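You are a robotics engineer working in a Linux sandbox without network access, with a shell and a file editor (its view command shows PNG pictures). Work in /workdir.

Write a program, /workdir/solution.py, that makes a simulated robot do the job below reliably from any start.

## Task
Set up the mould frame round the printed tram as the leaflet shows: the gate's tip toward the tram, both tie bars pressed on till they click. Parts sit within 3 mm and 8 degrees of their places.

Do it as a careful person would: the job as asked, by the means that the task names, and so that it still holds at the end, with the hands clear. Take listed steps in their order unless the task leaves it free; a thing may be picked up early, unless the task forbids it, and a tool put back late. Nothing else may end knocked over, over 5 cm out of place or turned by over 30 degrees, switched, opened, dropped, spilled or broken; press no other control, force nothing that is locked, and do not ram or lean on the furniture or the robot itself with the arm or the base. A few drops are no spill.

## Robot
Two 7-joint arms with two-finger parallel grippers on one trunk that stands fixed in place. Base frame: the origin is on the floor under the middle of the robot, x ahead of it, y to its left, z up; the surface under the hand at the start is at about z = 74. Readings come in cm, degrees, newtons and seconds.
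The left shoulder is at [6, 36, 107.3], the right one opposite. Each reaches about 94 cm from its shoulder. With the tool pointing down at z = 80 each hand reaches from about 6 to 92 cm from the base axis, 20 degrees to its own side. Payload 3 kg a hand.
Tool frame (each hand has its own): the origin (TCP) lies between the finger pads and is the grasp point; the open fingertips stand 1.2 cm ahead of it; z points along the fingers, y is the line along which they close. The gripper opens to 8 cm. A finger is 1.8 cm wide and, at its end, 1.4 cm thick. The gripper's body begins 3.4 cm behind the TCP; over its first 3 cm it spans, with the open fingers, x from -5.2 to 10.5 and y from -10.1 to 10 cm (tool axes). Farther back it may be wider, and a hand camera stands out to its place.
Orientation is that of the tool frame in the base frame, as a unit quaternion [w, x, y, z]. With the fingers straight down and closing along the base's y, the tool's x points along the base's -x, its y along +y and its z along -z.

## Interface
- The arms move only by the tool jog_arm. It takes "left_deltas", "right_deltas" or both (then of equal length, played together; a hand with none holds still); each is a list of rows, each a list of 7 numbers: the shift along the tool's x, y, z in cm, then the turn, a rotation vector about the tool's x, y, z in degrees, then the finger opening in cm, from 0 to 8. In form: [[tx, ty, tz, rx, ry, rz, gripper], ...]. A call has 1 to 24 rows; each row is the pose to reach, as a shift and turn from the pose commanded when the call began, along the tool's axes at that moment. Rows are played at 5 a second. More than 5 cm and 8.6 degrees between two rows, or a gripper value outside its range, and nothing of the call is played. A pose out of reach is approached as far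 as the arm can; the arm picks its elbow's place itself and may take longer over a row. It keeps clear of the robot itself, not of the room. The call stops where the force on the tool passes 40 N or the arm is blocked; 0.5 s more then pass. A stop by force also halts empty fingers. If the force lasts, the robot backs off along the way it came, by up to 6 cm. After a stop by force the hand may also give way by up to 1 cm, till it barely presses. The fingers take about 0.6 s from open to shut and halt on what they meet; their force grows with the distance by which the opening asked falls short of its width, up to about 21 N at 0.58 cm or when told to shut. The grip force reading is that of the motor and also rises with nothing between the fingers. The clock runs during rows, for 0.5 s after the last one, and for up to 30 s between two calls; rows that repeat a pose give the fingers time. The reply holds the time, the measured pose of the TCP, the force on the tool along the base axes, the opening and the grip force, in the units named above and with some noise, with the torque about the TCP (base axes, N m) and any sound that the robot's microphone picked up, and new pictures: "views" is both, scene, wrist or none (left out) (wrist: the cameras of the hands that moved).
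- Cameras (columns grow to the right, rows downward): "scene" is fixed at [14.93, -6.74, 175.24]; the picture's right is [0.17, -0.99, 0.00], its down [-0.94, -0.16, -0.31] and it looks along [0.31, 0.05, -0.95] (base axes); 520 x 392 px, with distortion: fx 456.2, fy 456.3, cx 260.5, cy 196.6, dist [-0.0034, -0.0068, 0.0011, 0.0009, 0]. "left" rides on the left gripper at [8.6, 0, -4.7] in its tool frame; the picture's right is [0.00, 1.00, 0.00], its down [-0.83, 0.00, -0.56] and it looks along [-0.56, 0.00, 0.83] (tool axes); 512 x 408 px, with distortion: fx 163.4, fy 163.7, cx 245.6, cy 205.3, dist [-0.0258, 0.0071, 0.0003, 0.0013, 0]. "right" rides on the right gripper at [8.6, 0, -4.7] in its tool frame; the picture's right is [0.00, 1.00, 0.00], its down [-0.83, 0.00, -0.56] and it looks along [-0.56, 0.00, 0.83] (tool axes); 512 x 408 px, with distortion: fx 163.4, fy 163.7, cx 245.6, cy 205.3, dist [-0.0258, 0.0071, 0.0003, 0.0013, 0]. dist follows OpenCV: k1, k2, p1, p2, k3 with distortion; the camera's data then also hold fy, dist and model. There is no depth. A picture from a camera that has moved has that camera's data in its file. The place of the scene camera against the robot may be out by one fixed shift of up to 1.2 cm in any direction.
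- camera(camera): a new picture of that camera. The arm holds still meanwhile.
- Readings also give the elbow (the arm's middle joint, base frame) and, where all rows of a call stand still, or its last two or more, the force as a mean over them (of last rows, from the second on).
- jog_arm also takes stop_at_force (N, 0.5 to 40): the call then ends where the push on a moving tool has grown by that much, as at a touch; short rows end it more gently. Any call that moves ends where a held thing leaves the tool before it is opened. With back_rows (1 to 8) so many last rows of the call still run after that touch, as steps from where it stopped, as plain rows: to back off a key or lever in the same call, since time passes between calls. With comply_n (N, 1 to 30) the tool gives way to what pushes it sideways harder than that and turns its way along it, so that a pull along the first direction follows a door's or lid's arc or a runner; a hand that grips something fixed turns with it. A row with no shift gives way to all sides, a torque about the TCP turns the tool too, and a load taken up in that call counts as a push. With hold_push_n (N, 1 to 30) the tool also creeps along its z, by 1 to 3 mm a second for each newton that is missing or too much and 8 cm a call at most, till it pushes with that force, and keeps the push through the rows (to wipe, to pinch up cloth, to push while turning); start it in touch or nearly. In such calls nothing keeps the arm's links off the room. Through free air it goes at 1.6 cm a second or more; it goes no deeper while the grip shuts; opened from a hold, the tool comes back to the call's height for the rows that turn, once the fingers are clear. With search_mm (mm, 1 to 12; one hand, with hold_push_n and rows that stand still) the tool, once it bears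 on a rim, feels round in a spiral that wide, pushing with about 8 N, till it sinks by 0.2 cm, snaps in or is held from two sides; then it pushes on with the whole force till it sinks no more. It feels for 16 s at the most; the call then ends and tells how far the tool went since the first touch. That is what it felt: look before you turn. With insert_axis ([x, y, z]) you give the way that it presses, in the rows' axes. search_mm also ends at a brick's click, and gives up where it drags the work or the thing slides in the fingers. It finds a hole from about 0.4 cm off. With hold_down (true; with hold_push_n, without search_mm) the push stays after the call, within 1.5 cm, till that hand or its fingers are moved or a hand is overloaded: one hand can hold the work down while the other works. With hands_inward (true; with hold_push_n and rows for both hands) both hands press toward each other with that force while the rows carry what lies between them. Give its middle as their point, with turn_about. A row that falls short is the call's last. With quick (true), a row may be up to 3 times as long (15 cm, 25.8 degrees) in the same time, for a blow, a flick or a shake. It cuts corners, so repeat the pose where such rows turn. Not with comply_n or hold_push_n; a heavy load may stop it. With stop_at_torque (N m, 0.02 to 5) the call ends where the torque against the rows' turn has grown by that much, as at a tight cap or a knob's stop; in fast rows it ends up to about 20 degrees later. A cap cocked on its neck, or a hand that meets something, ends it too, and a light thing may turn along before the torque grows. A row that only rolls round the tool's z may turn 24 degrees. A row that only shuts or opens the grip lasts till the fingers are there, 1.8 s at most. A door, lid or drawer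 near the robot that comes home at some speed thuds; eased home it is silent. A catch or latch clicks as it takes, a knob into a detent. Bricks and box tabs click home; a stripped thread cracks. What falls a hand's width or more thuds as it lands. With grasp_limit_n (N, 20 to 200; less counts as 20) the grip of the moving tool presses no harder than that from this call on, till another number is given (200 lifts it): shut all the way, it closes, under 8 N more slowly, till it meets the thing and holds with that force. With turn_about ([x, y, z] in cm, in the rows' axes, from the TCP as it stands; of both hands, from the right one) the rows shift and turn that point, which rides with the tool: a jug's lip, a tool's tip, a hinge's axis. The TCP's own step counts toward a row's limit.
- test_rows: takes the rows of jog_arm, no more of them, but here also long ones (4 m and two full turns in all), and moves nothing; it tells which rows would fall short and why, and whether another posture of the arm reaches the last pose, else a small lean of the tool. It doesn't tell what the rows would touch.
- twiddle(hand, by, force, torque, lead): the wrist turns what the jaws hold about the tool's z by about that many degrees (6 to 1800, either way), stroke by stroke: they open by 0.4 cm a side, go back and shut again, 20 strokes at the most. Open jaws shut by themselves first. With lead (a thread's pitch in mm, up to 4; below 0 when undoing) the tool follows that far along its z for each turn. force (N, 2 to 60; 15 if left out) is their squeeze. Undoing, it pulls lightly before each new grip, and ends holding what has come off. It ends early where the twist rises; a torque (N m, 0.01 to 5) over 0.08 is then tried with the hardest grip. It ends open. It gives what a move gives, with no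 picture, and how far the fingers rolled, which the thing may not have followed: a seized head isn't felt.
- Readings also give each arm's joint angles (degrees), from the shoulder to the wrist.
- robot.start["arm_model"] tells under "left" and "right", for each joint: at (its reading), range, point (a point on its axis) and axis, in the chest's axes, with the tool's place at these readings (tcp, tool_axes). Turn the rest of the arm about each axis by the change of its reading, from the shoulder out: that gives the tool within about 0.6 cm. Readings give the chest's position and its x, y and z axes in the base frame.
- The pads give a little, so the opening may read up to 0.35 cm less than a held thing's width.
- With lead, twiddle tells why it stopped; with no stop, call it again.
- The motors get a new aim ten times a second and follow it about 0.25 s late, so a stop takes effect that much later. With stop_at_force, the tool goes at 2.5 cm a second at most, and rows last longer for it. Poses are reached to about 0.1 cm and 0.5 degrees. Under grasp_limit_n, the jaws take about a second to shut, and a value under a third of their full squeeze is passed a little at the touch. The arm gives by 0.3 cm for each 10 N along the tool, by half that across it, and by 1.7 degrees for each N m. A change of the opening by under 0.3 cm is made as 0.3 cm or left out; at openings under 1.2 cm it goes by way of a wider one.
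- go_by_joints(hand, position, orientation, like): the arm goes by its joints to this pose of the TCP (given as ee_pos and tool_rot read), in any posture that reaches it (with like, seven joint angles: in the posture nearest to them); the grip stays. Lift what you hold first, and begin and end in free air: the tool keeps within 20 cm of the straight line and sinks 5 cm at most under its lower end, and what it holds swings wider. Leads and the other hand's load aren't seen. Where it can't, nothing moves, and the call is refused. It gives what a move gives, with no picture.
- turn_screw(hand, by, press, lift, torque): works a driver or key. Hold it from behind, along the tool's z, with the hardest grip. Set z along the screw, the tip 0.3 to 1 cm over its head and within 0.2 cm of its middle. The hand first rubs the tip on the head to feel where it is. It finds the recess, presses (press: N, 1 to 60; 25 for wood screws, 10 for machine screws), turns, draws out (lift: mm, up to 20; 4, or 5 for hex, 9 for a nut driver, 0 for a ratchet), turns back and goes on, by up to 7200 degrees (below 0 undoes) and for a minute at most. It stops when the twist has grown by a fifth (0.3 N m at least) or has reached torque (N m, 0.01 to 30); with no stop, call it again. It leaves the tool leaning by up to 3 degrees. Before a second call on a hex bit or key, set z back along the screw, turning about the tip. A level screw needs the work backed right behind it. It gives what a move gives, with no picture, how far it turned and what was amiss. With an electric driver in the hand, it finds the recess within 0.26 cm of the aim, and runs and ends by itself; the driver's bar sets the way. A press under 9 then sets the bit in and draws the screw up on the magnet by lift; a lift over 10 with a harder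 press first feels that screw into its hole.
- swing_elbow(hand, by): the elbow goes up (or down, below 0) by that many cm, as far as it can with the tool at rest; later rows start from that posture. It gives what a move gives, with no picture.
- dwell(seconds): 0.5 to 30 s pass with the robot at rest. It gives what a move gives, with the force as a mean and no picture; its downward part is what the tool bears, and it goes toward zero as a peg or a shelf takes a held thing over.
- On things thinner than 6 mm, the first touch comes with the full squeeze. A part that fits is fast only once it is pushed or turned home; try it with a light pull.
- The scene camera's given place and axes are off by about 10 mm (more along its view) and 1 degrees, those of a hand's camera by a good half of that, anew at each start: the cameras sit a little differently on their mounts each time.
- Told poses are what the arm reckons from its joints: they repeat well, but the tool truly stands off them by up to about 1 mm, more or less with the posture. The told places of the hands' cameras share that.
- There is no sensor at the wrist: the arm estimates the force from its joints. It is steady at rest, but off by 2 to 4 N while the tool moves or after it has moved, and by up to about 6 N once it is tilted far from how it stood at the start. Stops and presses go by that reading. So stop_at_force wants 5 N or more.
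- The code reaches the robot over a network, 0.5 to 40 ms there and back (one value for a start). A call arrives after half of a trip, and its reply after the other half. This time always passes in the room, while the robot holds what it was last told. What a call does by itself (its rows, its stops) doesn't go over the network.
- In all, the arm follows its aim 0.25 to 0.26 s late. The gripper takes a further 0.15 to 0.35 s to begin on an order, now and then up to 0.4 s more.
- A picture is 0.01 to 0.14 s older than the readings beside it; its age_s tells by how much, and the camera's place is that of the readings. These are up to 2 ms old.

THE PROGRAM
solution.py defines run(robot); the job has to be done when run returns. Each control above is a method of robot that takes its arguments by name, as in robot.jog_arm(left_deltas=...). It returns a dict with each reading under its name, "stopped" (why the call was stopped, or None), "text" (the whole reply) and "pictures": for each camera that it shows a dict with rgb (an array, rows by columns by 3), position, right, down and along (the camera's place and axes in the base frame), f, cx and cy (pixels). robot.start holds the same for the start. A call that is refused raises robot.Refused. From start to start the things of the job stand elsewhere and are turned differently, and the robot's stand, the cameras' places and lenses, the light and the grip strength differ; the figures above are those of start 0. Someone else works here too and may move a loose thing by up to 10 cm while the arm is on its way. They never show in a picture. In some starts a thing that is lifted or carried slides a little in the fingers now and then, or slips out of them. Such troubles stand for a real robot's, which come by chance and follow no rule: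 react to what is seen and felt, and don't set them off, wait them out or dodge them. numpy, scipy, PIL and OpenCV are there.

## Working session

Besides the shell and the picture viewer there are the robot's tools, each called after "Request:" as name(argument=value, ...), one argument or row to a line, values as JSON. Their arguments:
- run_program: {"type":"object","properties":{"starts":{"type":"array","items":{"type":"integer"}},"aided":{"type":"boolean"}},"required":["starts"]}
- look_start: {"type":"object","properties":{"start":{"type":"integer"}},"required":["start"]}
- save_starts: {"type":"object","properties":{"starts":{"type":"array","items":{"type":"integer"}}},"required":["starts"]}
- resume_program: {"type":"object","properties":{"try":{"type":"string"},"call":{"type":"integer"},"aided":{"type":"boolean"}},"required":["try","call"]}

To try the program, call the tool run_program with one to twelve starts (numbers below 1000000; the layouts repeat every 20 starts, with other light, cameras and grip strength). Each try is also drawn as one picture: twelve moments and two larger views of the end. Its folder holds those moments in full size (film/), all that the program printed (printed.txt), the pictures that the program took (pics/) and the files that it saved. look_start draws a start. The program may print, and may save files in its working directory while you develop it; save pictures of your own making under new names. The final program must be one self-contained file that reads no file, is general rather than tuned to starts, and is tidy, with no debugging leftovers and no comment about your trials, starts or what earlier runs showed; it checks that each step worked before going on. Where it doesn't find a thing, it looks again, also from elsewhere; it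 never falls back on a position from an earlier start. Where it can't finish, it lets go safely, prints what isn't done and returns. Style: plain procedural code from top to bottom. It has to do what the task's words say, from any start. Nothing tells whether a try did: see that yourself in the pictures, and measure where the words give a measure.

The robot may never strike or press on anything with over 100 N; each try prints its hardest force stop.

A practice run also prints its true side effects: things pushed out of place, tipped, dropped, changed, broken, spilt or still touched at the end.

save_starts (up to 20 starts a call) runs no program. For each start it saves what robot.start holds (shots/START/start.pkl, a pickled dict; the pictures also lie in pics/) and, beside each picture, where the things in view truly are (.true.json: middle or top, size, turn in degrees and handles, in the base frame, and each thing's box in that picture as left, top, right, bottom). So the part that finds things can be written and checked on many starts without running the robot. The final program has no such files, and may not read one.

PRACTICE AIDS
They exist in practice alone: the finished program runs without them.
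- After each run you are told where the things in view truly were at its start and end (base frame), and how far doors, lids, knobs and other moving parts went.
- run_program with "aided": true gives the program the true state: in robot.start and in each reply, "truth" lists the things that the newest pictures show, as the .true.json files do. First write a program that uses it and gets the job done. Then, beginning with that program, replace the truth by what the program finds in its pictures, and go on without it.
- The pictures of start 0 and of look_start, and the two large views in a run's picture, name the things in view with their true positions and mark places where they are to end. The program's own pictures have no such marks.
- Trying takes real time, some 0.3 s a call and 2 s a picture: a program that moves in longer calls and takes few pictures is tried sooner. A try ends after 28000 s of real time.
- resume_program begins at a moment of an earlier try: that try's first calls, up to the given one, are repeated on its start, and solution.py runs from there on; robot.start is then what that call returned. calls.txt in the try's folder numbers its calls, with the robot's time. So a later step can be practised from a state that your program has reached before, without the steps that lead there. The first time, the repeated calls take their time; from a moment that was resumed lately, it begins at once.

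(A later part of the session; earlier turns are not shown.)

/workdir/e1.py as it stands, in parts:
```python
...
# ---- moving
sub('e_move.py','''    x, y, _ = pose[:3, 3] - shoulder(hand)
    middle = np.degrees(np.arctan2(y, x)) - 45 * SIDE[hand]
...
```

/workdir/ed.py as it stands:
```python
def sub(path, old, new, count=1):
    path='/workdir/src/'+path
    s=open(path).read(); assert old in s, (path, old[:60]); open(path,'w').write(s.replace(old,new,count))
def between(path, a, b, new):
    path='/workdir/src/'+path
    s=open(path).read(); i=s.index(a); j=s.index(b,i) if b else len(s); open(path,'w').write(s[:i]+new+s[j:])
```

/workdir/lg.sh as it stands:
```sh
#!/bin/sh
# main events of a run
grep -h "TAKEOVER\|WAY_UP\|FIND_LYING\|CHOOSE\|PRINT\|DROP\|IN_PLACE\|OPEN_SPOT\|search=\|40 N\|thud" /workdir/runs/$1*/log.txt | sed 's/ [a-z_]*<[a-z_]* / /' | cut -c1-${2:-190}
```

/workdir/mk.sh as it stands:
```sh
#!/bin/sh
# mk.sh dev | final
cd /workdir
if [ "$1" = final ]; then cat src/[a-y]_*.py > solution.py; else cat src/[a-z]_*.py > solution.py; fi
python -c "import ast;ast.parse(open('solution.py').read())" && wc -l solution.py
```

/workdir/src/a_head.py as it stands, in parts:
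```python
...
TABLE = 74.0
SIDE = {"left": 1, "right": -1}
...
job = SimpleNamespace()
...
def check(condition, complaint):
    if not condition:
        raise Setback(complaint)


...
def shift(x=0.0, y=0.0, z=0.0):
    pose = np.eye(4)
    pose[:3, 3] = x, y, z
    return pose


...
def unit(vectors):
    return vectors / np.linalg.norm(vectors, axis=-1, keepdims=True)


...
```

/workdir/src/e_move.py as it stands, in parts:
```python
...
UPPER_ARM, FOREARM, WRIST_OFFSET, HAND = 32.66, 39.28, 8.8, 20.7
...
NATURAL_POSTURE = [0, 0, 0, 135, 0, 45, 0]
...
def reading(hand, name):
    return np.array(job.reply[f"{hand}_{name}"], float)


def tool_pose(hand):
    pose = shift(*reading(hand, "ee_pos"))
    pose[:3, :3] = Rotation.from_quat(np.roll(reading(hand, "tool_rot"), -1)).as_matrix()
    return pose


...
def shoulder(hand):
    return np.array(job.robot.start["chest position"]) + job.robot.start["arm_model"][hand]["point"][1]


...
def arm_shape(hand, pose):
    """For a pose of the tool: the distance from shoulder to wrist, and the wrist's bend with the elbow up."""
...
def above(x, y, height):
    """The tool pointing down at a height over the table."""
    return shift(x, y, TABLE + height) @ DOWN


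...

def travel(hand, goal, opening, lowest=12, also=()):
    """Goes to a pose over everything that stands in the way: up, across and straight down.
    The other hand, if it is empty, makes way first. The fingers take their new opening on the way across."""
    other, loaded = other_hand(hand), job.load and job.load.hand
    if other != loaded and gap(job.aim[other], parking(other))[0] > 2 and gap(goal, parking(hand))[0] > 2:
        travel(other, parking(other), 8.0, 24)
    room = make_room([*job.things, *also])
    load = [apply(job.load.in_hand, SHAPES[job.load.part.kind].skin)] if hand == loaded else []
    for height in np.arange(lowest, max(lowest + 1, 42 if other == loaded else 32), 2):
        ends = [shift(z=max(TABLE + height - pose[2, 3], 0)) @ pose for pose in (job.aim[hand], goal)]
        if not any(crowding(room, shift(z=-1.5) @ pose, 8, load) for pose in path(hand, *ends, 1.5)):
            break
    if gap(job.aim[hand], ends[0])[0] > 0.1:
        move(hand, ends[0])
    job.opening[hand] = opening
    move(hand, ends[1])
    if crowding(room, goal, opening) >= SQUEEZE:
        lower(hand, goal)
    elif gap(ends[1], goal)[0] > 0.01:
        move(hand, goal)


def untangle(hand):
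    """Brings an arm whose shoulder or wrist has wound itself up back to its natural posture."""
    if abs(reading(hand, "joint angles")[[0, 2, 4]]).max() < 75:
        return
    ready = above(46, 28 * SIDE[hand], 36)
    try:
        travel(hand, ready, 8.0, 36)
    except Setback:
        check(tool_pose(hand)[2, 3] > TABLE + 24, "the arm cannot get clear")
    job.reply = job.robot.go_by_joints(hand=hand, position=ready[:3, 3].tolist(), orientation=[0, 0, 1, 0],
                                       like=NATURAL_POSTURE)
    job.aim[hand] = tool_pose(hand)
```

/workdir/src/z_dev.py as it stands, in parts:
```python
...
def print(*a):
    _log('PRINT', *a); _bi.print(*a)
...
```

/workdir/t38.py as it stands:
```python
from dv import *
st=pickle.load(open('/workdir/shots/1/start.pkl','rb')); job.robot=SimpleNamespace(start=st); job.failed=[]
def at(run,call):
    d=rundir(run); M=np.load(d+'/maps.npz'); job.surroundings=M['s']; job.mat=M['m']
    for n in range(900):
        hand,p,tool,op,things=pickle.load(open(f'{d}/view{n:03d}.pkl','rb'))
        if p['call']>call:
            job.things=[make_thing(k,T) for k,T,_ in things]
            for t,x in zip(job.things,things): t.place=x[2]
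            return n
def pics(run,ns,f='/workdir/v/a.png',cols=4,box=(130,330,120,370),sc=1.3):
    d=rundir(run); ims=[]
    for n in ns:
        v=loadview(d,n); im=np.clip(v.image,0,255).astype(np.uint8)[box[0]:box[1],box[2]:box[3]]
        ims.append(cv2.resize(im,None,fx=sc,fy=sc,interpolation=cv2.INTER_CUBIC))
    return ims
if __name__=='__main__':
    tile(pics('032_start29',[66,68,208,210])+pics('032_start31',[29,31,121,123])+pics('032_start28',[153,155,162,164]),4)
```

Request:
run_program(
  starts=[122,142,134,123,135,130,131,137,139,128],
  aided=true,
)

```text
start 122: the program ran to its end; ended at 693 s after 465 calls; force stops 0; side effects: none; picture: runs/036_start122/film.png
truly, at the start (base frame, cm): parting bed middle [76.3, -19.8, 75.1], turned -87.0 degrees; printed tram middle [65.3, -21.3, 75.1], turned 10.0 degrees; pouring gate middle [44.5, -23.1, 74.9], turned 34.0 degrees; locating cone middle [48.8, -3.3, 74.8], turned -118.0 degrees; locating cone middle [52.6, 4.1, 74.8], turned -6.0 degrees; locating cone middle [72.7, 3.9, 74.8], turned -101.0 degrees; long mould wall middle [62.5, 17.2, 77.3], turned -100.0 degrees; long mould wall middle [58.0, 18.0, 77.3], turned -100.0 degrees; short mould wall middle [53.4, 18.8, 77.3], turned -100.0 degrees; short mould wall middle [48.9, 19.6, 77.3], turned -100.0 degrees; tie bar middle [86.9, 16.2, 74.6], turned -119.0 degrees; tie bar middle [71.2, 9.7, 74.6], turned 59.0 degrees; slotted block middle [55.7, 18.4, 74.9], turned -100.0 degrees; green plug middle [65.2, 35.7, 74.7], turned -90.0 degrees; green lead middle [53.6, 39.0, 74.3]; dust filter middle [61.8, -40.5, 75.0], turned 90.0 degrees
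truly, at the end (base frame, cm): parting bed middle [62.8, -5.0, 76.3], turned -90.0 degrees; printed tram middle [62.8, -4.4, 77.4], turned 90.0 degrees; pouring gate middle [62.9, -9.0, 77.2], turned -90.0 degrees; locating cone middle [61.0, -0.3, 77.6], turned -112.0 degrees; locating cone middle [64.6, -0.3, 77.6], turned 61.0 degrees; locating cone middle [64.7, -7.7, 77.6], turned -49.0 degrees; long mould wall middle [59.6, -4.9, 77.7], turned -90.0 degrees; long mould wall middle [65.9, -5.0, 77.7], turned -90.0 degrees; short mould wall middle [62.8, -12.2, 77.7], turned -180.0 degrees; short mould wall middle [62.8, 2.2, 77.7], turned 0.0 degrees; tie bar middle [62.8, 2.3, 81.1], turned -90.0 degrees; tie bar middle [62.8, -12.2, 81.1], turned 90.0 degrees; yellow lead middle [53.6, 54.0, 74.3]; red lead middle [53.5, 69.0, 74.3]; filter fan middle [54.8, -47.0, 75.0], turned -78.0 degrees
The mould frame is set up.

start 142: the program ran to its end; ended at 951 s after 620 calls; force stops 0; side effects: none; picture: runs/036_start142/film.png
truly, at the start (base frame, cm): parting bed middle [76.3, -19.8, 75.1], turned -87.0 degrees; printed tram middle [65.3, -21.3, 75.1], turned 10.0 degrees; pouring gate middle [44.5, -23.1, 74.9], turned 34.0 degrees; locating cone middle [48.8, -3.3, 74.8], turned -118.0 degrees; locating cone middle [52.6, 4.1, 74.8], turned -6.0 degrees; locating cone middle [72.7, 3.9, 74.8], turned -101.0 degrees; long mould wall middle [62.5, 17.2, 77.3], turned -100.0 degrees; long mould wall middle [58.0, 18.0, 77.3], turned -100.0 degrees; short mould wall middle [53.4, 18.8, 77.3], turned -100.0 degrees; short mould wall middle [48.9, 19.6, 77.3], turned -100.0 degrees; tie bar middle [86.9, 16.2, 74.6],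 turned -119.0 degrees; tie bar middle [71.2, 9.7, 74.6], turned 59.0 degrees; green plug middle [65.2, 35.7, 74.7], turned -90.0 degrees; slotted block middle [55.7, 18.4, 74.9], turned -100.0 degrees; green plug middle [65.2, 42.3, 74.7], turned -90.0 degrees; green lead middle [53.6, 39.0, 74.3]
truly, at the end (base frame, cm): parting bed middle [62.8, -4.9, 76.3], turned -90.0 degrees; printed tram middle [62.8, -4.3, 77.4], turned 90.0 degrees; pouring gate middle [62.8, -9.0, 77.2], turned -90.0 degrees; locating cone middle [61.0, -0.2, 77.6], turned -111.0 degrees; locating cone middle [64.6, -0.3, 77.6], turned 4.0 degrees; locating cone middle [64.7, -7.7, 77.6], turned -48.0 degrees; long mould wall middle [59.7, -5.0, 77.7], turned -90.0 degrees; long mould wall middle [65.9, -5.0, 77.7], turned -90.0 degrees; short mould wall middle [62.8, -12.2, 77.7], turned 180.0 degrees; short mould wall middle [62.8, 2.2, 77.8], turned 0.0 degrees; tie bar middle [62.8, 2.3, 81.1], turned 90.0 degrees; tie bar middle [62.8, -12.2, 81.1], turned 90.0 degrees; yellow lead middle [53.6, 54.0, 74.3]; red lead middle [53.5, 69.0, 74.3]; filter fan middle [54.8, -47.0, 75.0], turned -78.0 degrees
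tie bar: it slipped out of the fingers
tie bar: the arm fell short of its aim
tie bar: the arm fell short of its aim
tie bar: the arm fell short of its aim
tie bar: it slipped out of the fingers
The mould frame is set up.

start 134: the program ran to its end; ended at 609 s after 413 calls; force stops 0; side effects: none; picture: runs/036_start134/film.png
truly, at the start (base frame, cm): parting bed middle [56.0, -11.1, 75.1], turned 90.0 degrees; printed tram middle [34.4, 8.9, 75.1], turned -24.0 degrees; pouring gate middle [45.9, 3.7, 74.9], turned -119.0 degrees; locating cone middle [43.3, -4.3, 74.8], turned 162.0 degrees; locating cone middle [66.0, 0.4, 74.8], turned 131.0 degrees; locating cone middle [37.1, -2.6, 74.8], turned -55.0 degrees; long mould wall middle [54.1, 34.7, 77.3], turned -61.0 degrees; long mould wall middle [50.1, 32.5, 77.3], turned -61.0 degrees; short mould wall middle [46.0, 30.3, 77.3], turned -61.0 degrees; short mould wall middle [42.0, 28.1, 77.3], turned -61.0 degrees; tie bar middle [41.2, 15.1, 74.6], turned 18.0 degrees; tie bar middle [61.6, 29.4, 74.6], turned -18.0 degrees; dust filter middle [51.8, -25.5, 75.0], turned 90.0 degrees; slotted block middle [48.0, 31.4, 74.9], turned -61.0 degrees; filter housing middle [61.8, -31.5, 76.0], turned -95.0 degrees; filter fan middle [44.8, -32.0, 75.0], turned -78.0 degrees
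truly, at the end (base frame, cm): parting bed middle [52.8, 10.0, 76.3], turned -90.0 degrees; printed tram middle [52.8, 10.6, 77.4], turned -90.0 degrees; pouring gate middle [52.8, 6.0, 77.2], turned -90.0 degrees; locating cone middle [54.7, 7.3, 77.6], turned 105.0 degrees; locating cone middle [54.6, 14.7, 77.6], turned -101.0 degrees; long mould wall middle [49.7, 10.0, 77.7], turned -90.0 degrees; long mould wall middle [55.9, 10.1, 77.7], turned -90.0 degrees; short mould wall middle [52.8, 17.2, 77.7], turned 0.0 degrees; short mould wall middle [52.8, 2.8, 77.7], turned 0.0 degrees; tie bar middle [52.8, 17.3, 81.1], turned 90.0 degrees; tie bar middle [52.8, 2.8, 81.1], turned 90.0 degrees; filter chassis middle [51.8, -47.0, 75.0], turned -90.0 degrees
tram: the fingers did not shut on it
The mould frame is set up.

start 123: the program ran to its end; ended at 661 s after 432 calls; force stops 0; side effects: none; picture: runs/036_start123/film.png
truly, at the start (base frame, cm): parting bed middle [66.5, -17.7, 75.1], turned 33.0 degrees; printed tram middle [53.0, -16.1, 75.1], turned -103.0 degrees; pouring gate middle [64.2, -1.6, 75.2], turned -34.0 degrees; locating cone middle [48.5, -3.6, 74.8], turned 154.0 degrees; locating cone middle [70.0, 1.8, 74.8], turned 106.0 degrees; locating cone middle [47.0, -0.1, 74.8], turned 128.0 degrees; long mould wall middle [55.2, 23.1, 77.3], turned -67.0 degrees; long mould wall middle [51.0, 21.3, 77.3], turned -67.0 degrees; short mould wall middle [46.7, 19.5, 77.3], turned -67.0 degrees; short mould wall middle [42.5, 17.6, 77.3], turned -67.0 degrees; tie bar middle [73.7, 11.6, 74.6], turned 175.0 degrees; tie bar middle [43.9, 6.9, 74.6], turned -65.0 degrees; dust filter middle [56.8, -35.5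, 75.0], turned 90.0 degrees; filter fan middle [49.8, -42.0, 75.0], turned -78.0 degrees; filter housing middle [66.8, -41.5, 76.0], turned -95.0 degrees; slotted block middle [48.9, 20.4, 74.9], turned -67.0 degrees
truly, at the end (base frame, cm): parting bed middle [57.8, 0.0, 76.3], turned -90.0 degrees; printed tram middle [57.8, 0.7, 77.4], turned -90.0 degrees; pouring gate middle [57.8, -4.0, 77.2], turned -90.0 degrees; locating cone middle [59.7, -2.7, 77.6], turned 151.0 degrees; locating cone middle [59.5, 4.7, 77.6], turned 99.0 degrees; long mould wall middle [54.7, 0.0, 77.7], turned -90.0 degrees; long mould wall middle [60.9, 0.1, 77.7], turned -90.0 degrees; short mould wall middle [57.8, 7.3, 77.7], turned 0.0 degrees; short mould wall middle [57.8, -7.2, 77.7], turned 180.0 degrees; tie bar middle [57.8, 7.3, 81.1], turned -90.0 degrees; tie bar middle [57.8, -7.2, 81.1], turned -90.0 degrees; filter fan middle [49.8, -42.0, 75.0], turned -78.0 degrees; filter chassis middle [56.8, -57.0, 75.0], turned -90.0 degrees
The mould frame is set up.

start 135: the program ran to its end; ended at 715 s after 466 calls; force stops 0; side effects: none; picture: runs/036_start135/film.png
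truly, at the start (base frame, cm): parting bed middle [52.4, -24.8, 75.1], turned 94.0 degrees; printed tram middle [48.6, 1.8, 75.1], turned -133.0 degrees; pouring gate middle [47.3, -4.5, 74.9], turned -26.0 degrees; locating cone middle [59.6, 15.8, 74.8], turned 22.0 degrees; locating cone middle [51.8, -9.3, 74.8], turned 158.0 degrees; locating cone middle [41.9, -19.5, 74.8], turned 87.0 degrees; long mould wall middle [66.0, 25.2, 77.3], turned -89.0 degrees; long mould wall middle [61.4, 25.2, 77.3], turned -89.0 degrees; short mould wall middle [56.8, 25.1, 77.3], turned -89.0 degrees; short mould wall middle [52.2, 25.0, 77.3], turned -89.0 degrees; tie bar middle [66.9, -4.4, 74.6], turned -3.0 degrees; tie bar middle [47.6, 15.2, 74.6], turned 8.0 degrees; green plug middle [60.2, 40.7, 74.7], turned -90.0 degrees; green lead middle [48.6, 44.0, 74.3]; green plug middle [60.2, 47.3, 74.7], turned -90.0 degrees; slotted block middle [59.1, 25.1, 74.9], turned -89.0 degrees
truly, at the end (base frame, cm): parting bed middle [57.8, 0.1, 76.3], turned -90.0 degrees; printed tram middle [57.8, 0.7, 77.4], turned -90.0 degrees; pouring gate middle [57.8, -3.9, 77.2], turned -90.0 degrees; locating cone middle [59.6, 4.7, 77.6], turned 49.0 degrees; locating cone middle [59.7, -2.7, 77.6], turned 93.0 degrees; long mould wall middle [54.7, 0.0, 77.7], turned -90.0 degrees; long mould wall middle [60.9, 0.0, 77.7], turned -90.0 degrees; short mould wall middle [57.8, 7.2, 77.7], turned 0.0 degrees; short mould wall middle [57.8, -7.2, 77.7], turned 0.0 degrees; tie bar middle [57.8, 7.3, 81.1], turned 90.0 degrees; tie bar middle [57.8, -7.2, 81.1], turned 90.0 degrees; yellow lead middle [48.6, 59.0, 74.3]; green lead middle [48.6, 44.0, 74.3]; filter fan middle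 [49.8, -42.0, 75.0], turned -78.0 degrees; filter chassis middle [56.8, -57.0, 75.0], turned -90.0 degrees
cone: it found no way there; nothing moved
tie bar: it is not where it was seen
The mould frame is set up.

start 130: the program ran to its end; ended at 685 s after 443 calls; force stops 0; side effects: none; picture: runs/036_start130/film.png
truly, at the start (base frame, cm): parting bed middle [66.5, -13.5, 75.1], turned 78.0 degrees; printed tram middle [36.3, 0.7, 75.1], turned -134.0 degrees; pouring gate middle [40.5, -28.3, 74.9], turned 99.0 degrees; locating cone middle [44.8, -14.5, 74.8], turned 25.0 degrees; locating cone middle [38.9, -33.3, 74.8], turned -77.0 degrees; locating cone middle [39.1, -16.0, 74.8], turned -161.0 degrees; long mould wall middle [51.4, 17.8, 77.3], turned -75.0 degrees; long mould wall middle [47.0, 16.5, 77.3], turned -75.0 degrees; short mould wall middle [42.5, 15.3, 77.3], turned -75.0 degrees; short mould wall middle [38.1, 14.1, 77.3], turned -75.0 degrees; tie bar middle [58.8, 21.8, 74.6], turned -21.0 degrees; tie bar middle [45.7, 2.8, 74.6], turned 2.0 degrees; green plug middle [55.2, 35.7, 74.7], turned -90.0 degrees; slotted block middle [44.7, 15.9, 74.9], turned -75.0 degrees; green plug middle [55.2, 42.3, 74.7], turned -90.0 degrees; green lead middle [43.6, 39.0, 74.3]
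truly, at the end (base frame, cm): parting bed middle [52.8, -5.0, 76.3], turned -90.0 degrees; printed tram middle [52.8, -4.4, 77.4], turned -90.0 degrees; pouring gate middle [52.8, -9.1, 77.2], turned -90.0 degrees; locating cone middle [54.7, -7.8, 77.6], turned -61.0 degrees; locating cone middle [51.0, -0.3, 77.6], turned -34.0 degrees; locating cone middle [54.6, -0.3, 77.6], turned -141.0 degrees; long mould wall middle [49.7, -4.9, 77.7], turned -90.0 degrees; long mould wall middle [56.0, -5.0, 77.7], turned -90.0 degrees; short mould wall middle [52.8, 2.2, 77.7], turned 0.0 degrees; short mould wall middle [52.8, -12.2, 77.7], turned -180.0 degrees; tie bar middle [52.8, -12.2, 81.1], turned 90.0 degrees; tie bar middle [52.8, 2.3, 81.1], turned 90.0 degrees; yellow lead middle [43.6, 54.0, 74.3]; red lead middle [43.5, 69.0, 74.3]; filter fan middle [44.8, -47.0, 75.0], turned -78.0 degrees; filter chassis middle [51.8, -62.0, 75.0], turned -90.0 degrees
The mould frame is set up.

start 131: the program ran to its end; ended at 619 s after 426 calls; force stops 0; side effects: none; picture: runs/036_start131/film.png
truly, at the start (base frame, cm): parting bed middle [71.9, -3.6, 75.1], turned -78.0 degrees; printed tram middle [49.4, -0.1, 75.1], turned 144.0 degrees; pouring gate middle [47.5, -15.2, 74.9], turned 48.0 degrees; locating cone middle [55.5, -16.1, 74.8], turned -81.0 degrees; locating cone middle [60.9, -23.9, 74.8], turned 52.0 degrees; locating cone middle [45.2, -9.6, 74.8], turned 91.0 degrees; long mould wall middle [71.8, 18.7, 77.3], turned -90.0 degrees; long mould wall middle [67.2, 18.7, 77.3], turned -90.0 degrees; short mould wall middle [62.6, 18.7, 77.3], turned -90.0 degrees; short mould wall middle [58.0, 18.7, 77.3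], turned -90.0 degrees; tie bar middle [65.3, 32.1, 74.6], turned 79.0 degrees; tie bar middle [47.2, 12.2, 74.6], turned 0.0 degrees; dust filter middle [56.8, -35.5, 75.0], turned 90.0 degrees; green plug middle [60.2, 40.7, 74.7], turned -90.0 degrees; filter fan middle [49.8, -42.0, 75.0], turned -78.0 degrees; filter housing middle [66.8, -41.5, 76.0], turned -95.0 degrees
truly, at the end (base frame, cm): parting bed middle [57.8, 0.0, 76.3], turned -90.0 degrees; printed tram middle [57.8, 0.6, 77.4], turned 90.0 degrees; pouring gate middle [57.8, -4.0, 77.2], turned -90.0 degrees; locating cone middle [59.7, 4.7, 77.6], turned -108.0 degrees; locating cone middle [56.0, 4.7, 77.6], turned 83.0 degrees; locating cone middle [59.7, -2.8, 77.6], turned 102.0 degrees; long mould wall middle [54.7, 0.0, 77.7], turned -90.0 degrees; long mould wall middle [60.9, 0.0, 77.7], turned -90.0 degrees; short mould wall middle [57.8, 7.2, 77.7], turned 0.0 degrees; short mould wall middle [57.8, -7.2, 77.7], turned -180.0 degrees; tie bar middle [57.8, 7.3, 81.1], turned 90.0 degrees; tie bar middle [57.8, -7.2, 81.1], turned 90.0 degrees; yellow lead middle [48.6, 59.0, 74.3]; green lead middle [48.6, 44.0, 74.3]; filter fan middle [49.8, -42.0, 75.0], turned -78.0 degrees; filter chassis middle [56.8, -57.0, 75.0], turned -90.0 degrees
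The mould frame is set up.

start 137: the program ran to its end; ended at 672 s after 452 calls; force stops 0; side effects: none; picture: runs/036_start137/film.png
truly, at the start (base frame, cm): parting bed middle [63.8, -8.0, 75.1], turned 117.0 degrees; printed tram middle [40.9, -18.6, 75.1], turned 49.0 degrees; pouring gate middle [53.7, -23.5, 74.9], turned -143.0 degrees; locating cone middle [38.3, -31.5, 74.8], turned 121.0 degrees; locating cone middle [43.2, -26.5, 74.8], turned -117.0 degrees; locating cone middle [49.8, -34.2, 74.8], turned 106.0 degrees; long mould wall middle [60.4, 19.6, 77.3], turned -88.0 degrees; long mould wall middle [55.8, 19.4, 77.3], turned -88.0 degrees; short mould wall middle [51.2, 19.2, 77.3], turned -88.0 degrees; short mould wall middle [46.6, 19.0, 77.3], turned -88.0 degrees; tie bar middle [63.2, 4.4, 74.6], turned 72.0 degrees; tie bar middle [42.7, 2.7, 74.6], turned -126.0 degrees; mould leaflet middle [83.0, -15.1, 87.3], turned -92.0 degrees; filter housing middle [61.8, -46.5, 76.0], turned -95.0 degrees; dust filter middle [51.8, -40.5, 75.0], turned 90.0 degrees; slotted block middle [53.5, 19.3, 74.9], turned -88.0 degrees
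truly, at the end (base frame, cm): parting bed middle [52.8, -5.0, 76.3], turned -90.0 degrees; printed tram middle [52.8, -4.4, 77.4], turned 90.0 degrees; pouring gate middle [52.8, -9.0, 77.2], turned -90.0 degrees; locating cone middle [54.6, -0.3, 77.6], turned 106.0 degrees; locating cone middle [54.7, -7.8, 77.6], turned 123.0 degrees; long mould wall middle [49.7, -5.0, 77.7], turned -90.0 degrees; long mould wall middle [56.0, -4.9, 77.7], turned -90.0 degrees; short mould wall middle [52.8, -12.2, 77.8], turned 180.0 degrees; short mould wall middle [52.8, 2.3, 77.7], turned 0.0 degrees; tie bar middle [52.8, -12.2, 81.1], turned -90.0 degrees; tie bar middle [52.8, 2.3, 81.1], turned -90.0 degrees; filter fan middle [44.8, -47.0, 75.0], turned -78.0 degrees; filter chassis middle [51.8, -62.0, 75.0], turned -90.0 degrees; dust filter middle [51.8, -40.5, 75.0], turned 90.0 degrees
bed: it slipped out of the fingers
bed: it lies otherwise than it seemed to
The mould frame is set up.

start 139: the program ran to its end; ended at 536 s after 375 calls; force stops 0; side effects: none; picture: runs/036_start139/film.png
truly, at the start (base frame, cm): parting bed middle [65.3, -10.6, 75.1], turned 97.0 degrees; printed tram middle [64.0, 4.4, 75.1], turned 57.0 degrees; pouring gate middle [35.8, -8.8, 74.9], turned -54.0 degrees; locating cone middle [40.5, -5.7, 74.8], turned -106.0 degrees; locating cone middle [56.9, -13.2, 74.8], turned -81.0 degrees; locating cone middle [39.5, -1.4, 74.8], turned 36.0 degrees; long mould wall middle [51.9, 25.7, 77.3], turned -126.0 degrees; long mould wall middle [48.1, 28.4, 77.3], turned -126.0 degrees; short mould wall middle [44.4, 31.1, 77.3], turned -126.0 degrees; short mould wall middle [40.7, 33.8, 77.3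], turned -126.0 degrees; tie bar middle [63.5, 24.9, 74.6], turned -99.0 degrees; tie bar middle [61.6, 34.0, 74.6], turned 145.0 degrees; slotted block middle [46.3, 29.7, 74.9], turned -126.0 degrees; mould leaflet middle [84.3, 4.1, 87.3], turned -86.0 degrees; green plug middle [55.2, 45.7, 74.7], turned -90.0 degrees; green lead middle [43.6, 49.0, 74.3]
truly, at the end (base frame, cm): parting bed middle [52.8, 5.0, 76.3], turned -90.0 degrees; printed tram middle [52.9, 5.6, 77.4], turned 90.0 degrees; pouring gate middle [52.9, 0.9, 77.2], turned -91.0 degrees; locating cone middle [54.6, 9.7, 77.6], turned -139.0 degrees; locating cone middle [54.7, 2.2, 77.6], turned 91.0 degrees; long mould wall middle [55.9, 5.0, 77.7], turned -90.0 degrees; long mould wall middle [49.7, 5.0, 77.7], turned -90.0 degrees; short mould wall middle [52.8, 12.2, 77.7], turned 0.0 degrees; short mould wall middle [52.8, -2.2, 77.7], turned 180.0 degrees; tie bar middle [52.8, -2.2, 81.1], turned -90.0 degrees; tie bar middle [52.8, 12.2, 81.1], turned 90.0 degrees; filter chassis middle [51.8, -52.0, 75.0], turned -90.0 degrees; filter fan middle [44.8, -37.0, 75.0], turned -78.0 degrees
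The mould frame is set up.

start 128: the program ran to its end; ended at 530 s after 371 calls; force stops 0; side effects: none; picture: runs/036_start128/film.png
truly, at the start (base frame, cm): parting bed middle [58.0, -17.6, 75.1], turned 89.0 degrees; printed tram middle [41.2, -16.7, 75.1], turned 74.0 degrees; pouring gate middle [29.5, -6.2, 74.9], turned -87.0 degrees; locating cone middle [41.3, 2.8, 74.8], turned -39.0 degrees; locating cone middle [28.7, -0.7, 74.8], turned -62.0 degrees; locating cone middle [29.9, -15.8, 74.8], turned -132.0 degrees; long mould wall middle [60.8, 26.6, 77.3], turned -68.0 degrees; long mould wall middle [56.5, 25.0, 77.3], turned -69.0 degrees; short mould wall middle [52.3, 23.3, 77.3], turned -69.0 degrees; short mould wall middle [48.0, 21.6, 77.3], turned -69.0 degrees; tie bar middle [33.8, 0.8, 74.6], turned 169.0 degrees; tie bar middle [34.6, 33.5, 74.6], turned -43.0 degrees; green plug middle [50.2, 40.7, 74.7], turned -90.0 degrees; slotted block middle [54.4, 24.1, 74.9], turned -69.0 degrees; green plug middle [50.2, 47.3, 74.7], turned -90.0 degrees; green lead middle [38.6, 44.0, 74.3]
truly, at the end (base frame, cm): parting bed middle [47.8, 0.0, 76.3], turned -90.0 degrees; printed tram middle [47.8, 0.7, 77.4], turned 90.0 degrees; pouring gate middle [47.7, -4.0, 77.2], turned -90.0 degrees; locating cone middle [49.6, -2.8, 77.6], turned -118.0 degrees; locating cone middle [49.6, 4.7, 77.6], turned -177.0 degrees; long mould wall middle [44.6, 0.0, 77.7], turned -90.0 degrees; long mould wall middle [50.9, 0.0, 77.7], turned -90.0 degrees; short mould wall middle [47.8, 7.3, 77.7], turned 0.0 degrees; short mould wall middle [47.8, -7.2, 77.7], turned 180.0 degrees; tie bar middle [47.8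, -7.2, 81.1], turned 90.0 degrees; tie bar middle [47.8, 7.2, 81.1], turned 90.0 degrees; yellow lead middle [38.6, 59.0, 74.3]; filter chassis middle [46.8, -57.0, 75.0], turned -90.0 degrees; red lead middle [38.5, 74.0, 74.3]; green lead middle [38.6, 44.0, 74.3]; yellow plug middle [50.1, 62.3, 74.7], turned -90.0 degrees
The mould frame is set up.
```

```bash
cd /workdir; python ev.py 036 | sed 's/TILT [a-z]* plug 90//g' | cut -c1-420; ./lg.sh 036_start142 | tail -22; grep -n "no way there" -B6 -A4 runs/036_start135/log.txt | cut -c1-200 | head -30
```

```text
036_start122 DONE cones@v112/112 [77.6, 77.6, 77.6]   #55 relay bed; #184 relay tram; #344 search short; #379 relay tie
036_start123 DONE cones@v102/102 [77.6, 77.6, 77.6]  #174 relay gate; #344 search short; #369 search tie; #377 push tie
036_start128 DONE cones@v85/85 [77.6, 77.6, 77.6]   #361 search tie
036_start130 DONE cones@v102/102 [77.6, 77.6, 77.6]  #54 relay bed; #185 search cone; #208 search tram; #377 search tie; #385 push tie
036_start131 DONE cones@v103/103 [77.6, 77.6, 77.6]  #147 relay tram; #305 search short; #352 slid tie; #366 relay tie
036_start134 DONE cones@v102/102 [77.6, 77.6, 77.6]  #166 tram: the fingers did not shut on it; #207 push gate; #401 search tie
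036_start135 DONE cones@v114/114 [77.6, 77.6, 77.6]  #86 cone: it found no way there; nothing moved; #164 search cone; #167 relay tram; #329 notseen short; #361 tie bar: it is not where it was seen; #396 search tie; #404 push tie; #454 search tie
036_start137 DONE cones@v111/111 [77.6, 77.6, 77.6]   #54 relay bed; #69 bed: it slipped out of the fingers; #93 bed: it lies otherwise than it seemed to; #112 push bed; #305 notseen long
036_start139 DONE cones@v85/85 [77.6, 77.6, 77.6]  #202 search gate
036_start142 DONE cones@v156/156 [77.6, 77.6, 77.6]   #346 search short; #351 relay tie; #423 tie bar: it slipped out of the fingers; #442 turn tie 0; #449 tie bar: the arm fell short of its aim; #452 tie bar: the arm fell short of its aim; #455 tie bar: the arm fell short of its aim; #464 push tie; #491 turn tie 90; #503 tie bar: it slipped out of the fingers; #555 turn tie 90
#351 CHOOSE tie bar (71.14 9.70 74.03|149.3 t0.3) left cost 3.8 grip (0.00 0.00 1.35|30.0 t0.0) open 4.5 RELAY 
#364 OPEN_SPOT (71.00 13.00 74.00|120.0 t0.0) 
#387 FIND_LYING L1 v92+4 tie bar (71.07 12.94 74.63) rest0 tilt 0 s0.91 TRUE [71.1, 13.0, 74.6] tilt 0 3s
#387 CHOOSE tie bar (71.07 12.94 73.98|120.6 t0.0) left cost 0.4 grip (0.00 0.00 1.35|-0.0 t0.0) open 3.2  
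#414 CHOOSE tie bar (86.82 16.20 74.06|151.6 t0.6) left cost 7.8 grip (3.10 -0.00 1.60|-0.0 t10.0) open 3.2  
#423 PRINT tie bar: it slipped out of the fingers
#442 FIND_LYING L2 v105+4 tie bar (81.52 21.03 74.66) rest3 tilt 180 s1.15 TRUE [81.6, 21.1, 74.6] tilt 180 4s
#442 CHOOSE tie bar (81.52 21.03 75.31|175.1 t0.0) left cost 7.7 grip (3.74 0.00 -0.30|140.0 t50.0) open 6.5 TURN 0 lean 50 8s
#449 PRINT tie bar: the arm fell short of its aim
#452 PRINT tie bar: the arm fell short of its aim
#455 PRINT tie bar: the arm fell short of its aim
#464 CHOOSE tie bar (81.52 21.03 75.31|175.1 t0.0) left cost 9.3 PUSH (83.33 23.04 75.60|-94.9 t0.0) to [-3.68 -6.37  0.  ] 9s
#491 FIND_LYING L3 v116+4 tie bar (79.85 14.90 74.63) rest3 tilt 180 s0.83 TRUE [79.9, 14.9, 74.6] tilt 180 3s
#491 CHOOSE tie bar (79.85 14.90 75.28|-5.1 t0.0) left cost 0.4 grip (-1.10 0.00 -0.26|-180.0 t20.0) open 3.2 TURN 90 lean -20 
#500 OPEN_SPOT (50.67 2.44 78.03|-120.0 t90.0) 
#503 PRINT tie bar: it slipped out of the fingers
#523 FIND_LYING L4 v125+4 tie bar (52.18 3.56 78.08) rest5 tilt 90 s1.09 TRUE [52.2, 3.6, 78.0] tilt 90 4s
#555 CHOOSE tie bar (51.88 2.99 78.08|-158.3 t90.0) left cost 0.2 grip (2.85 0.00 1.57|180.0 t50.0) open 3.2 TURN 90 lean -40 
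#564 OPEN_SPOT (51.00 7.00 74.00|-150.0 t0.0) 
#589 FIND_LYING L5 v149+4 tie bar (50.96 7.00 74.66) rest0 tilt 0 s0.95 TRUE [51.0, 7.0, 74.6] tilt 0 4s
#589 CHOOSE tie bar (50.96 7.00 74.01|29.0 t0.0) left cost 0.3 grip (0.00 0.00 1.35|-0.0 t0.0) open 3.2  
#620 PRINT The mould frame is set up.
45-#77 set_opening<release jog r  (57.82 0.04 76.65|-90.0 t0.3) miss [ 0.01  0.   -0.01] F [ 0.5 -1.7  0.9] w6.37  
46-#79 seen_place<in_place fit24 base v28 (57.78 -0.09 73.93|-89.9 t0.1) d [-0.04 -0.04 -0.07 -0.09  0.04 -0.03] s0.86
47-#79 in_place<put_in fit25 bed v28 (57.79 -0.08 75.14|-90.0 t0.1) d [ 0.01  0.01  0.03 -0.09  0.07 -0.09] s0.90
48-#79 put_in<fill IN_PLACE bed True 
49-#79 fill<run CHOOSE cone (41.89 -19.61 73.85|10.7 t0.1) right cost 0.2 grip (0.00 0.00 1.35|-120.0 t0.0) open 2.8  
50-#83 fill<run UNTANGLE l [ 10. -26.   2. 141.   1.  65.  11.] 
51:#86 fill<run PRINT cone: it found no way there; nothing moved
52-#86 look_again<fill UNTANGLE l [-10. -42. -28. 148. -20.  71. -25.] 
53-#93 refit<look_again fit26 block v31 (59.12 25.17 74.04|90.7 t0.2) d [0.03 0.   0.07 0.13 0.24 0.02] s0.68
54-#93 refit<look_again fit27 block v31 (59.10 25.15 74.06|90.7 t0.2) d [-0.02 -0.02  0.02  0.02  0.09 -0.  ] s0.75
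55-#93 look_again<fill REFIT block 0.62 
```

```bash
cd /workdir && grep -n "UNTANGLE\|PRINT" runs/036_start135/log.txt | head -8; grep -A22 "^#85 " runs/036_start135/raw.txt | grep "ee_pos\|joint" ; sed -n 84,90p runs/036_start135/calls.txt | cut -c1-200; grep -c go_by_joints runs/03[456]*/calls.txt | tr '\n' ' '; grep -l "no way there" runs/*/log.txt
```

```text
25:#54 fill<run UNTANGLE l [ -16.   36.   57.  117.  -41.   49. -116.] 
26:#54 fill<run UNTANGLE r [-70. -40.  24. 148.  16.  70. -57.] 
50:#83 fill<run UNTANGLE l [ 10. -26.   2. 141.   1.  65.  11.] 
51:#86 fill<run PRINT cone: it found no way there; nothing moved
52:#86 look_again<fill UNTANGLE l [-10. -42. -28. 148. -20.  71. -25.] 
78:#93 fill<run UNTANGLE l [ 10.  -1.   4. 131.   0.  50.  13.] 
79:#96 fill<run UNTANGLE r [ 11. -26.   1. 141.   0.  65.  11.] 
106:#118 fill<run UNTANGLE l [-13. -41. -25. 148. -17.  71. -27.] 
left_ee_pos: [31.89, 60.02, 110.0]
left_joint angles: [-9.8, -41.8, -28.3, 148.0, -19.5, 71.1, -25.3]
right_ee_pos: [45.96, -27.98, 109.95]
right_joint angles: [-113.7, 39.6, 133.1, 139.2, -29.4, 72.6, 36.2]
right joints allow a turn about the tool's z of: [100.0, -270.0]
left_ee_pos: [31.91, 59.99, 109.99]
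84 132.5 s jog_arm
85 135.2 s jog_arm
86 137.9 s jog_arm
87 141.8 s jog_arm
88 141.8 s camera
89 143.5 s jog_arm
90 143.5 s camera
runs/034_start103/calls.txt:3 runs/034_start104/calls.txt:3 runs/034_start105/calls.txt:2 runs/034_start106/calls.txt:4 runs/034_start112/calls.txt:4 runs/034_start114/calls.txt:3 runs/034_start115/calls.txt:3 runs/034_start118/calls.txt:2 runs/035_start120/calls.txt:10 runs/035_start121/calls.txt:6 runs/035_start122/calls.txt:0 runs/035_start127/calls.txt:13 runs/036_start122/calls.txt:1 runs/036_start123/calls.txt:2 runs/036_start128/calls.txt:2 runs/036_start130/calls.txt:5 runs/036_start131/calls.txt:1 runs/036_start134/calls.txt:3 runs/036_start135/calls.txt:2 runs/036_start137/calls.txt:4 runs/036_start139/calls.txt:3 runs/036_start142/calls.txt:5 runs/036_start135/log.txt
```

```bash
cd /workdir && grep "^#44[2-9]\|^#45[0-9]" runs/036_start142/log.txt | grep -v "fit[0-9]" | cut -c1-240; for c in 446 449 452 455 456 457; do grep -A16 "^#$c " runs/036_start142/raw.txt | grep "left_ee_pos\|left_joint\|left_tool\|fell\|short\|stopped" | tr '\n' ' '| cut -c1-330; echo; done
```

```text
#442 locate<look_again FIND_LYING L2 v105+4 tie bar (81.52 21.03 74.66) rest3 tilt 180 s1.15 TRUE [81.6, 21.1, 74.6] tilt 180 4s
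#442 fill<run CHOOSE tie bar (81.52 21.03 75.31|175.1 t0.0) left cost 7.7 grip (3.74 0.00 -0.30|140.0 t50.0) open 6.5 TURN 0 lean 50 8s
#442 fill<run UNTANGLE l [ 33.  60. -34.  64.  32.  65.  68.] 
#442 fill<run UNTANGLE r [ -9. -42. -29. 148. -20.  71. -25.] 
#445 move<travel jog l  (79.75 19.76 89.99|-171.8 t14.2) miss [ 1.96 -1.6  -0.01] F [-2.3 -0.6  0.8] w6.50  ['left hand out of reach, approached as far as the arm can: row 1 (row 1: the arm is stretched; short by 0.1 cm and 5.0 degrees)']
#447 move<travel jog l  (79.52 19.82 89.91|-173.5 t14.4) miss [ 1.73 -1.54 -0.09] F [-2.2 -0.3  0.1] w6.50  ['left hand out of reach, approached as far as the arm can: row 1 (row 1: the arm is stretched; short by 0.2 cm and 6.0 degrees)']
#449 move<travel jog l  (79.20 19.90 89.90|-176.0 t15.2) miss [ 1.41 -1.46 -0.1 ] F [0.8 0.1 1.4] w6.50  ['left hand out of reach, approached as far as the arm can: row 1 (row 1: the arm is stretched; short by 0.1 cm and 6.0 degrees)']
#449 fill<run PRINT tie bar: the arm fell short of its aim
#449 look_again<fill UNTANGLE l [ 17.  72. -19.  26.  20.  98.  12.] 
#450 move<travel jog l  (79.08 19.97 92.11|-175.9 t14.9) miss [-0.12  0.07 -7.89] F [-0.8 -1.1  0.9] w6.50  ['left hand out of reach, approached as far as the arm can: row 1 (row 1: the arm is stretched; short by 1.1 cm and 0.0 degrees)']
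#451 move<travel jog l  (78.84 19.99 94.09|-175.9 t15.1) miss [-0.36  0.09 -5.91] F [-2.1 -0.5 -0.1] w6.50  ['left hand out of reach, approached as far as the arm can: row 1 (row 1: the arm is stretched; short by 2.0 cm and 0.0 degrees)']
#452 move<travel jog l  (78.74 20.00 95.07|-176.0 t14.9) miss [-0.46  0.1  -4.93] F [-1.5 -1.9 -1. ] w6.50  ['left hand out of reach, approached as far as the arm can: row 1 (row 1: the arm is stretched; short by 2.0 cm and 0.0 degrees)']
#452 fill<run PRINT tie bar: the arm fell short of its aim
#452 look_again<fill UNTANGLE l [ 16.  69. -16.  26.  17. 102.  13.] 
#453 move<travel jog l  (78.57 20.10 96.24|-175.9 t15.1) miss [-0.17  0.1  -3.76] F [-0.4 -1.   1.1] w6.50  ['left hand out of reach, approached as far as the arm can: row 1 (row 1: the arm is stretched; short by 1.3 cm and 0.0 degrees)']
#454 move<travel jog l  (78.41 20.06 97.16|-176.0 t15.1) miss [-0.33  0.06 -2.84] F [ 0.2 -0.7 -0.3] w6.50  ['left hand out of reach, approached as far as the arm can: row 1 (row 1: the arm is stretched; short by 2.9 cm and 0.0 degrees)']
#455 move<travel jog l  (78.39 20.07 97.62|-176.0 t14.9) miss [-0.35  0.07 -2.38] F [-0.8 -1.9  1.9] w6.50  ['left hand out of reach, approached as far as the arm can: row 1 (row 1: the arm is stretched; short by 2.4 cm and 0.0 degrees)']
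#455 fill<run PRINT tie bar: the arm fell short of its aim
#455 look_again<fill UNTANGLE l [ 15.  66. -12.  26.  14. 103.  14.] 
#456 move<travel jog l  (78.15 20.17 98.81|-176.0 t14.9) miss [-0.24  0.1  -1.19] F [ 0.5 -1.1 -0.1] w6.50  ['left hand out of reach, approached as far as the arm can: row 1 (row 1: the arm is stretched; short by 1.2 cm and 0.0 degrees)']
#457 move<travel jog l  (78.07 20.19 99.05|-175.9 t15.1) miss [-0.32  0.12 -0.95] F [-0.4  1.5  1.5] w6.50  ['left hand out of reach, approached as far as the arm can: row 1 (row 1: the arm is stretched; short by 1.0 cm and 0.0 degrees)']
#458 move<travel jog l  (78.09 20.14 99.40|-176.0 t14.8) miss [-0.3   0.07 -0.6 ] F [-1.2 -0.9 -1.1] w6.50  ['left hand out of reach, approached as far as the arm can: row 1 (row 1: the arm is stretched; short by 0.7 cm and 0.0 degrees)']
left_ee_pos: [79.6, 19.82, 89.92] left_tool_rot: [-0.126, -0.059, 0.99, -0.005] left_joint angles: [16.8, 72.2, -20.6, 27.1, 23.0, 96.4, 14.2] left hand out of reach, approached as far as the arm can: row 1 (row 1: the arm is stretched; short by 0.1 cm and 5.0 degrees) 

left_ee_pos: [79.2, 19.9, 89.9] left_tool_rot: [-0.132, -0.033, 0.991, 0.006] left_joint angles: [16.6, 72.3, -18.7, 26.5, 20.0, 97.5, 12.1] left hand out of reach, approached as far as the arm can: row 1 (row 1: the arm is stretched; short by 0.1 cm and 6.0 degrees) 

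left_ee_pos: [78.74, 20.0, 95.07] left_tool_rot: [-0.13, -0.033, 0.991, 0.005] left_joint angles: [15.8, 68.6, -16.3, 25.5, 17.4, 101.6, 12.9] left hand out of reach, approached as far as the arm can: row 1 (row 1: the arm is stretched; short by 2.0 cm and 0.0 degrees) 

left_ee_pos: [78.39, 20.07, 97.62] left_tool_rot: [-0.13, -0.033, 0.991, 0.005] left_joint angles: [14.9, 65.9, -12.5, 26.3, 13.8, 103.1, 13.6] left hand out of reach, approached as far as the arm can: row 1 (row 1: the arm is stretched; short by 2.4 cm and 0.0 degrees) 

left_ee_pos: [78.15, 20.17, 98.81] left_tool_rot: [-0.13, -0.033, 0.991, 0.005] left_joint angles: [14.5, 64.0, -10.6, 27.9, 12.0, 103.3, 13.8] left hand out of reach, approached as far as the arm can: row 1 (row 1: the arm is stretched; short by 1.2 cm and 0.0 degrees) 

left_ee_pos: [78.07, 20.19, 99.05] left_tool_rot: [-0.131, -0.034, 0.991, 0.006] left_joint angles: [14.5, 63.0, -9.9, 29.2, 11.3, 103.0, 13.8] left hand out of reach, approached as far as the arm can: row 1 (row 1: the arm is stretched; short by 1.0 cm and 0.0 degrees) 
```

```bash
cd /workdir && python - <<'E'
from ed import *
sub('e_move.py','''def travel(hand, goal''','''def within_reach(hand, tool):
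    """A pose of the tool, drawn level toward the shoulder if the arm cannot stretch that far."""
    for _ in range(12):
        if arm_shape(hand, tool)[0] > UPPER_ARM + FOREARM - 0.8:
            tool = shift(*0.7 * unit(shoulder(hand)[:2] - tool[:2, 3])) @ tool
    return tool


def travel(hand, goal''')
sub('e_move.py','''for pose in (job.aim[hand], goal)]
''','''for pose in (job.aim[hand], goal)]
        ends[0] = within_reach(hand, ends[0])
''')
between('e_move.py','''    if abs(reading(hand, "joint angles")[[0, 2, 4]]).max() < 75:''',None,'''    for ready in (above(46, 28 * SIDE[hand], 36), above(52, 16 * SIDE[hand], 40)):
        if abs(reading(hand, "joint angles")[[0, 2, 4]]).max() < 75:
            return
        try:
            travel(hand, ready, 8.0, 36)
        except Setback:
            check(tool_pose(hand)[2, 3] > TABLE + 24, "the arm cannot get clear")
        try:
            job.reply = job.robot.go_by_joints(hand=hand, position=ready[:3, 3].tolist(), orientation=[0, 0, 1, 0],
                                               like=NATURAL_POSTURE)
        except job.robot.Refused as refusal:
            print(f"{hand} arm: {refusal}")
        job.aim[hand] = tool_pose(hand)


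''')
E
python - <<'E'
from t38 import *
for z in (89.9,92.1,95,97.6,99.4,100):
    for p,q in (((79.2,19.9),[-0.132,-0.033,0.991,0.006]),((78.1,20.2),[-0.132,-0.033,0.991,0.006])):
        T=shift(*p,z); T[:3,:3]=Rotation.from_quat(np.roll(q,-1)).as_matrix()
        print(p,z,'spare %.1f'%(UPPER_ARM+FOREARM-arm_shape('left',T)[0]),within_reach('left',T)[:3,3])
E
```

```text
(79.2, 19.9) 89.9 spare 0.0 [77.83 20.2  89.9 ]
(78.1, 20.2) 89.9 spare 1.1 [78.1 20.2 89.9]
(79.2, 19.9) 92.1 spare -0.2 [77.83 20.2  92.1 ]
(78.1, 20.2) 92.1 spare 1.0 [78.1 20.2 92.1]
(79.2, 19.9) 95 spare -0.5 [77.83 20.2  95.  ]
(78.1, 20.2) 95 spare 0.6 [77.42 20.35 95.  ]
(79.2, 19.9) 97.6 spare -0.9 [77.15 20.35 97.6 ]
(78.1, 20.2) 97.6 spare 0.2 [77.42 20.35 97.6 ]
(79.2, 19.9) 99.4 spare -1.2 [77.15 20.35 99.4 ]
(78.1, 20.2) 99.4 spare -0.1 [76.73 20.5  99.4 ]
(79.2, 19.9) 100 spare -1.4 [ 76.47  20.5  100.  ]
(78.1, 20.2) 100 spare -0.2 [ 76.73  20.5  100.  ]
```

```bash
cd /workdir && rm -rf src_old36 && cp -r src src_old36 && ./mk.sh dev
```

```text
2055 solution.py
```

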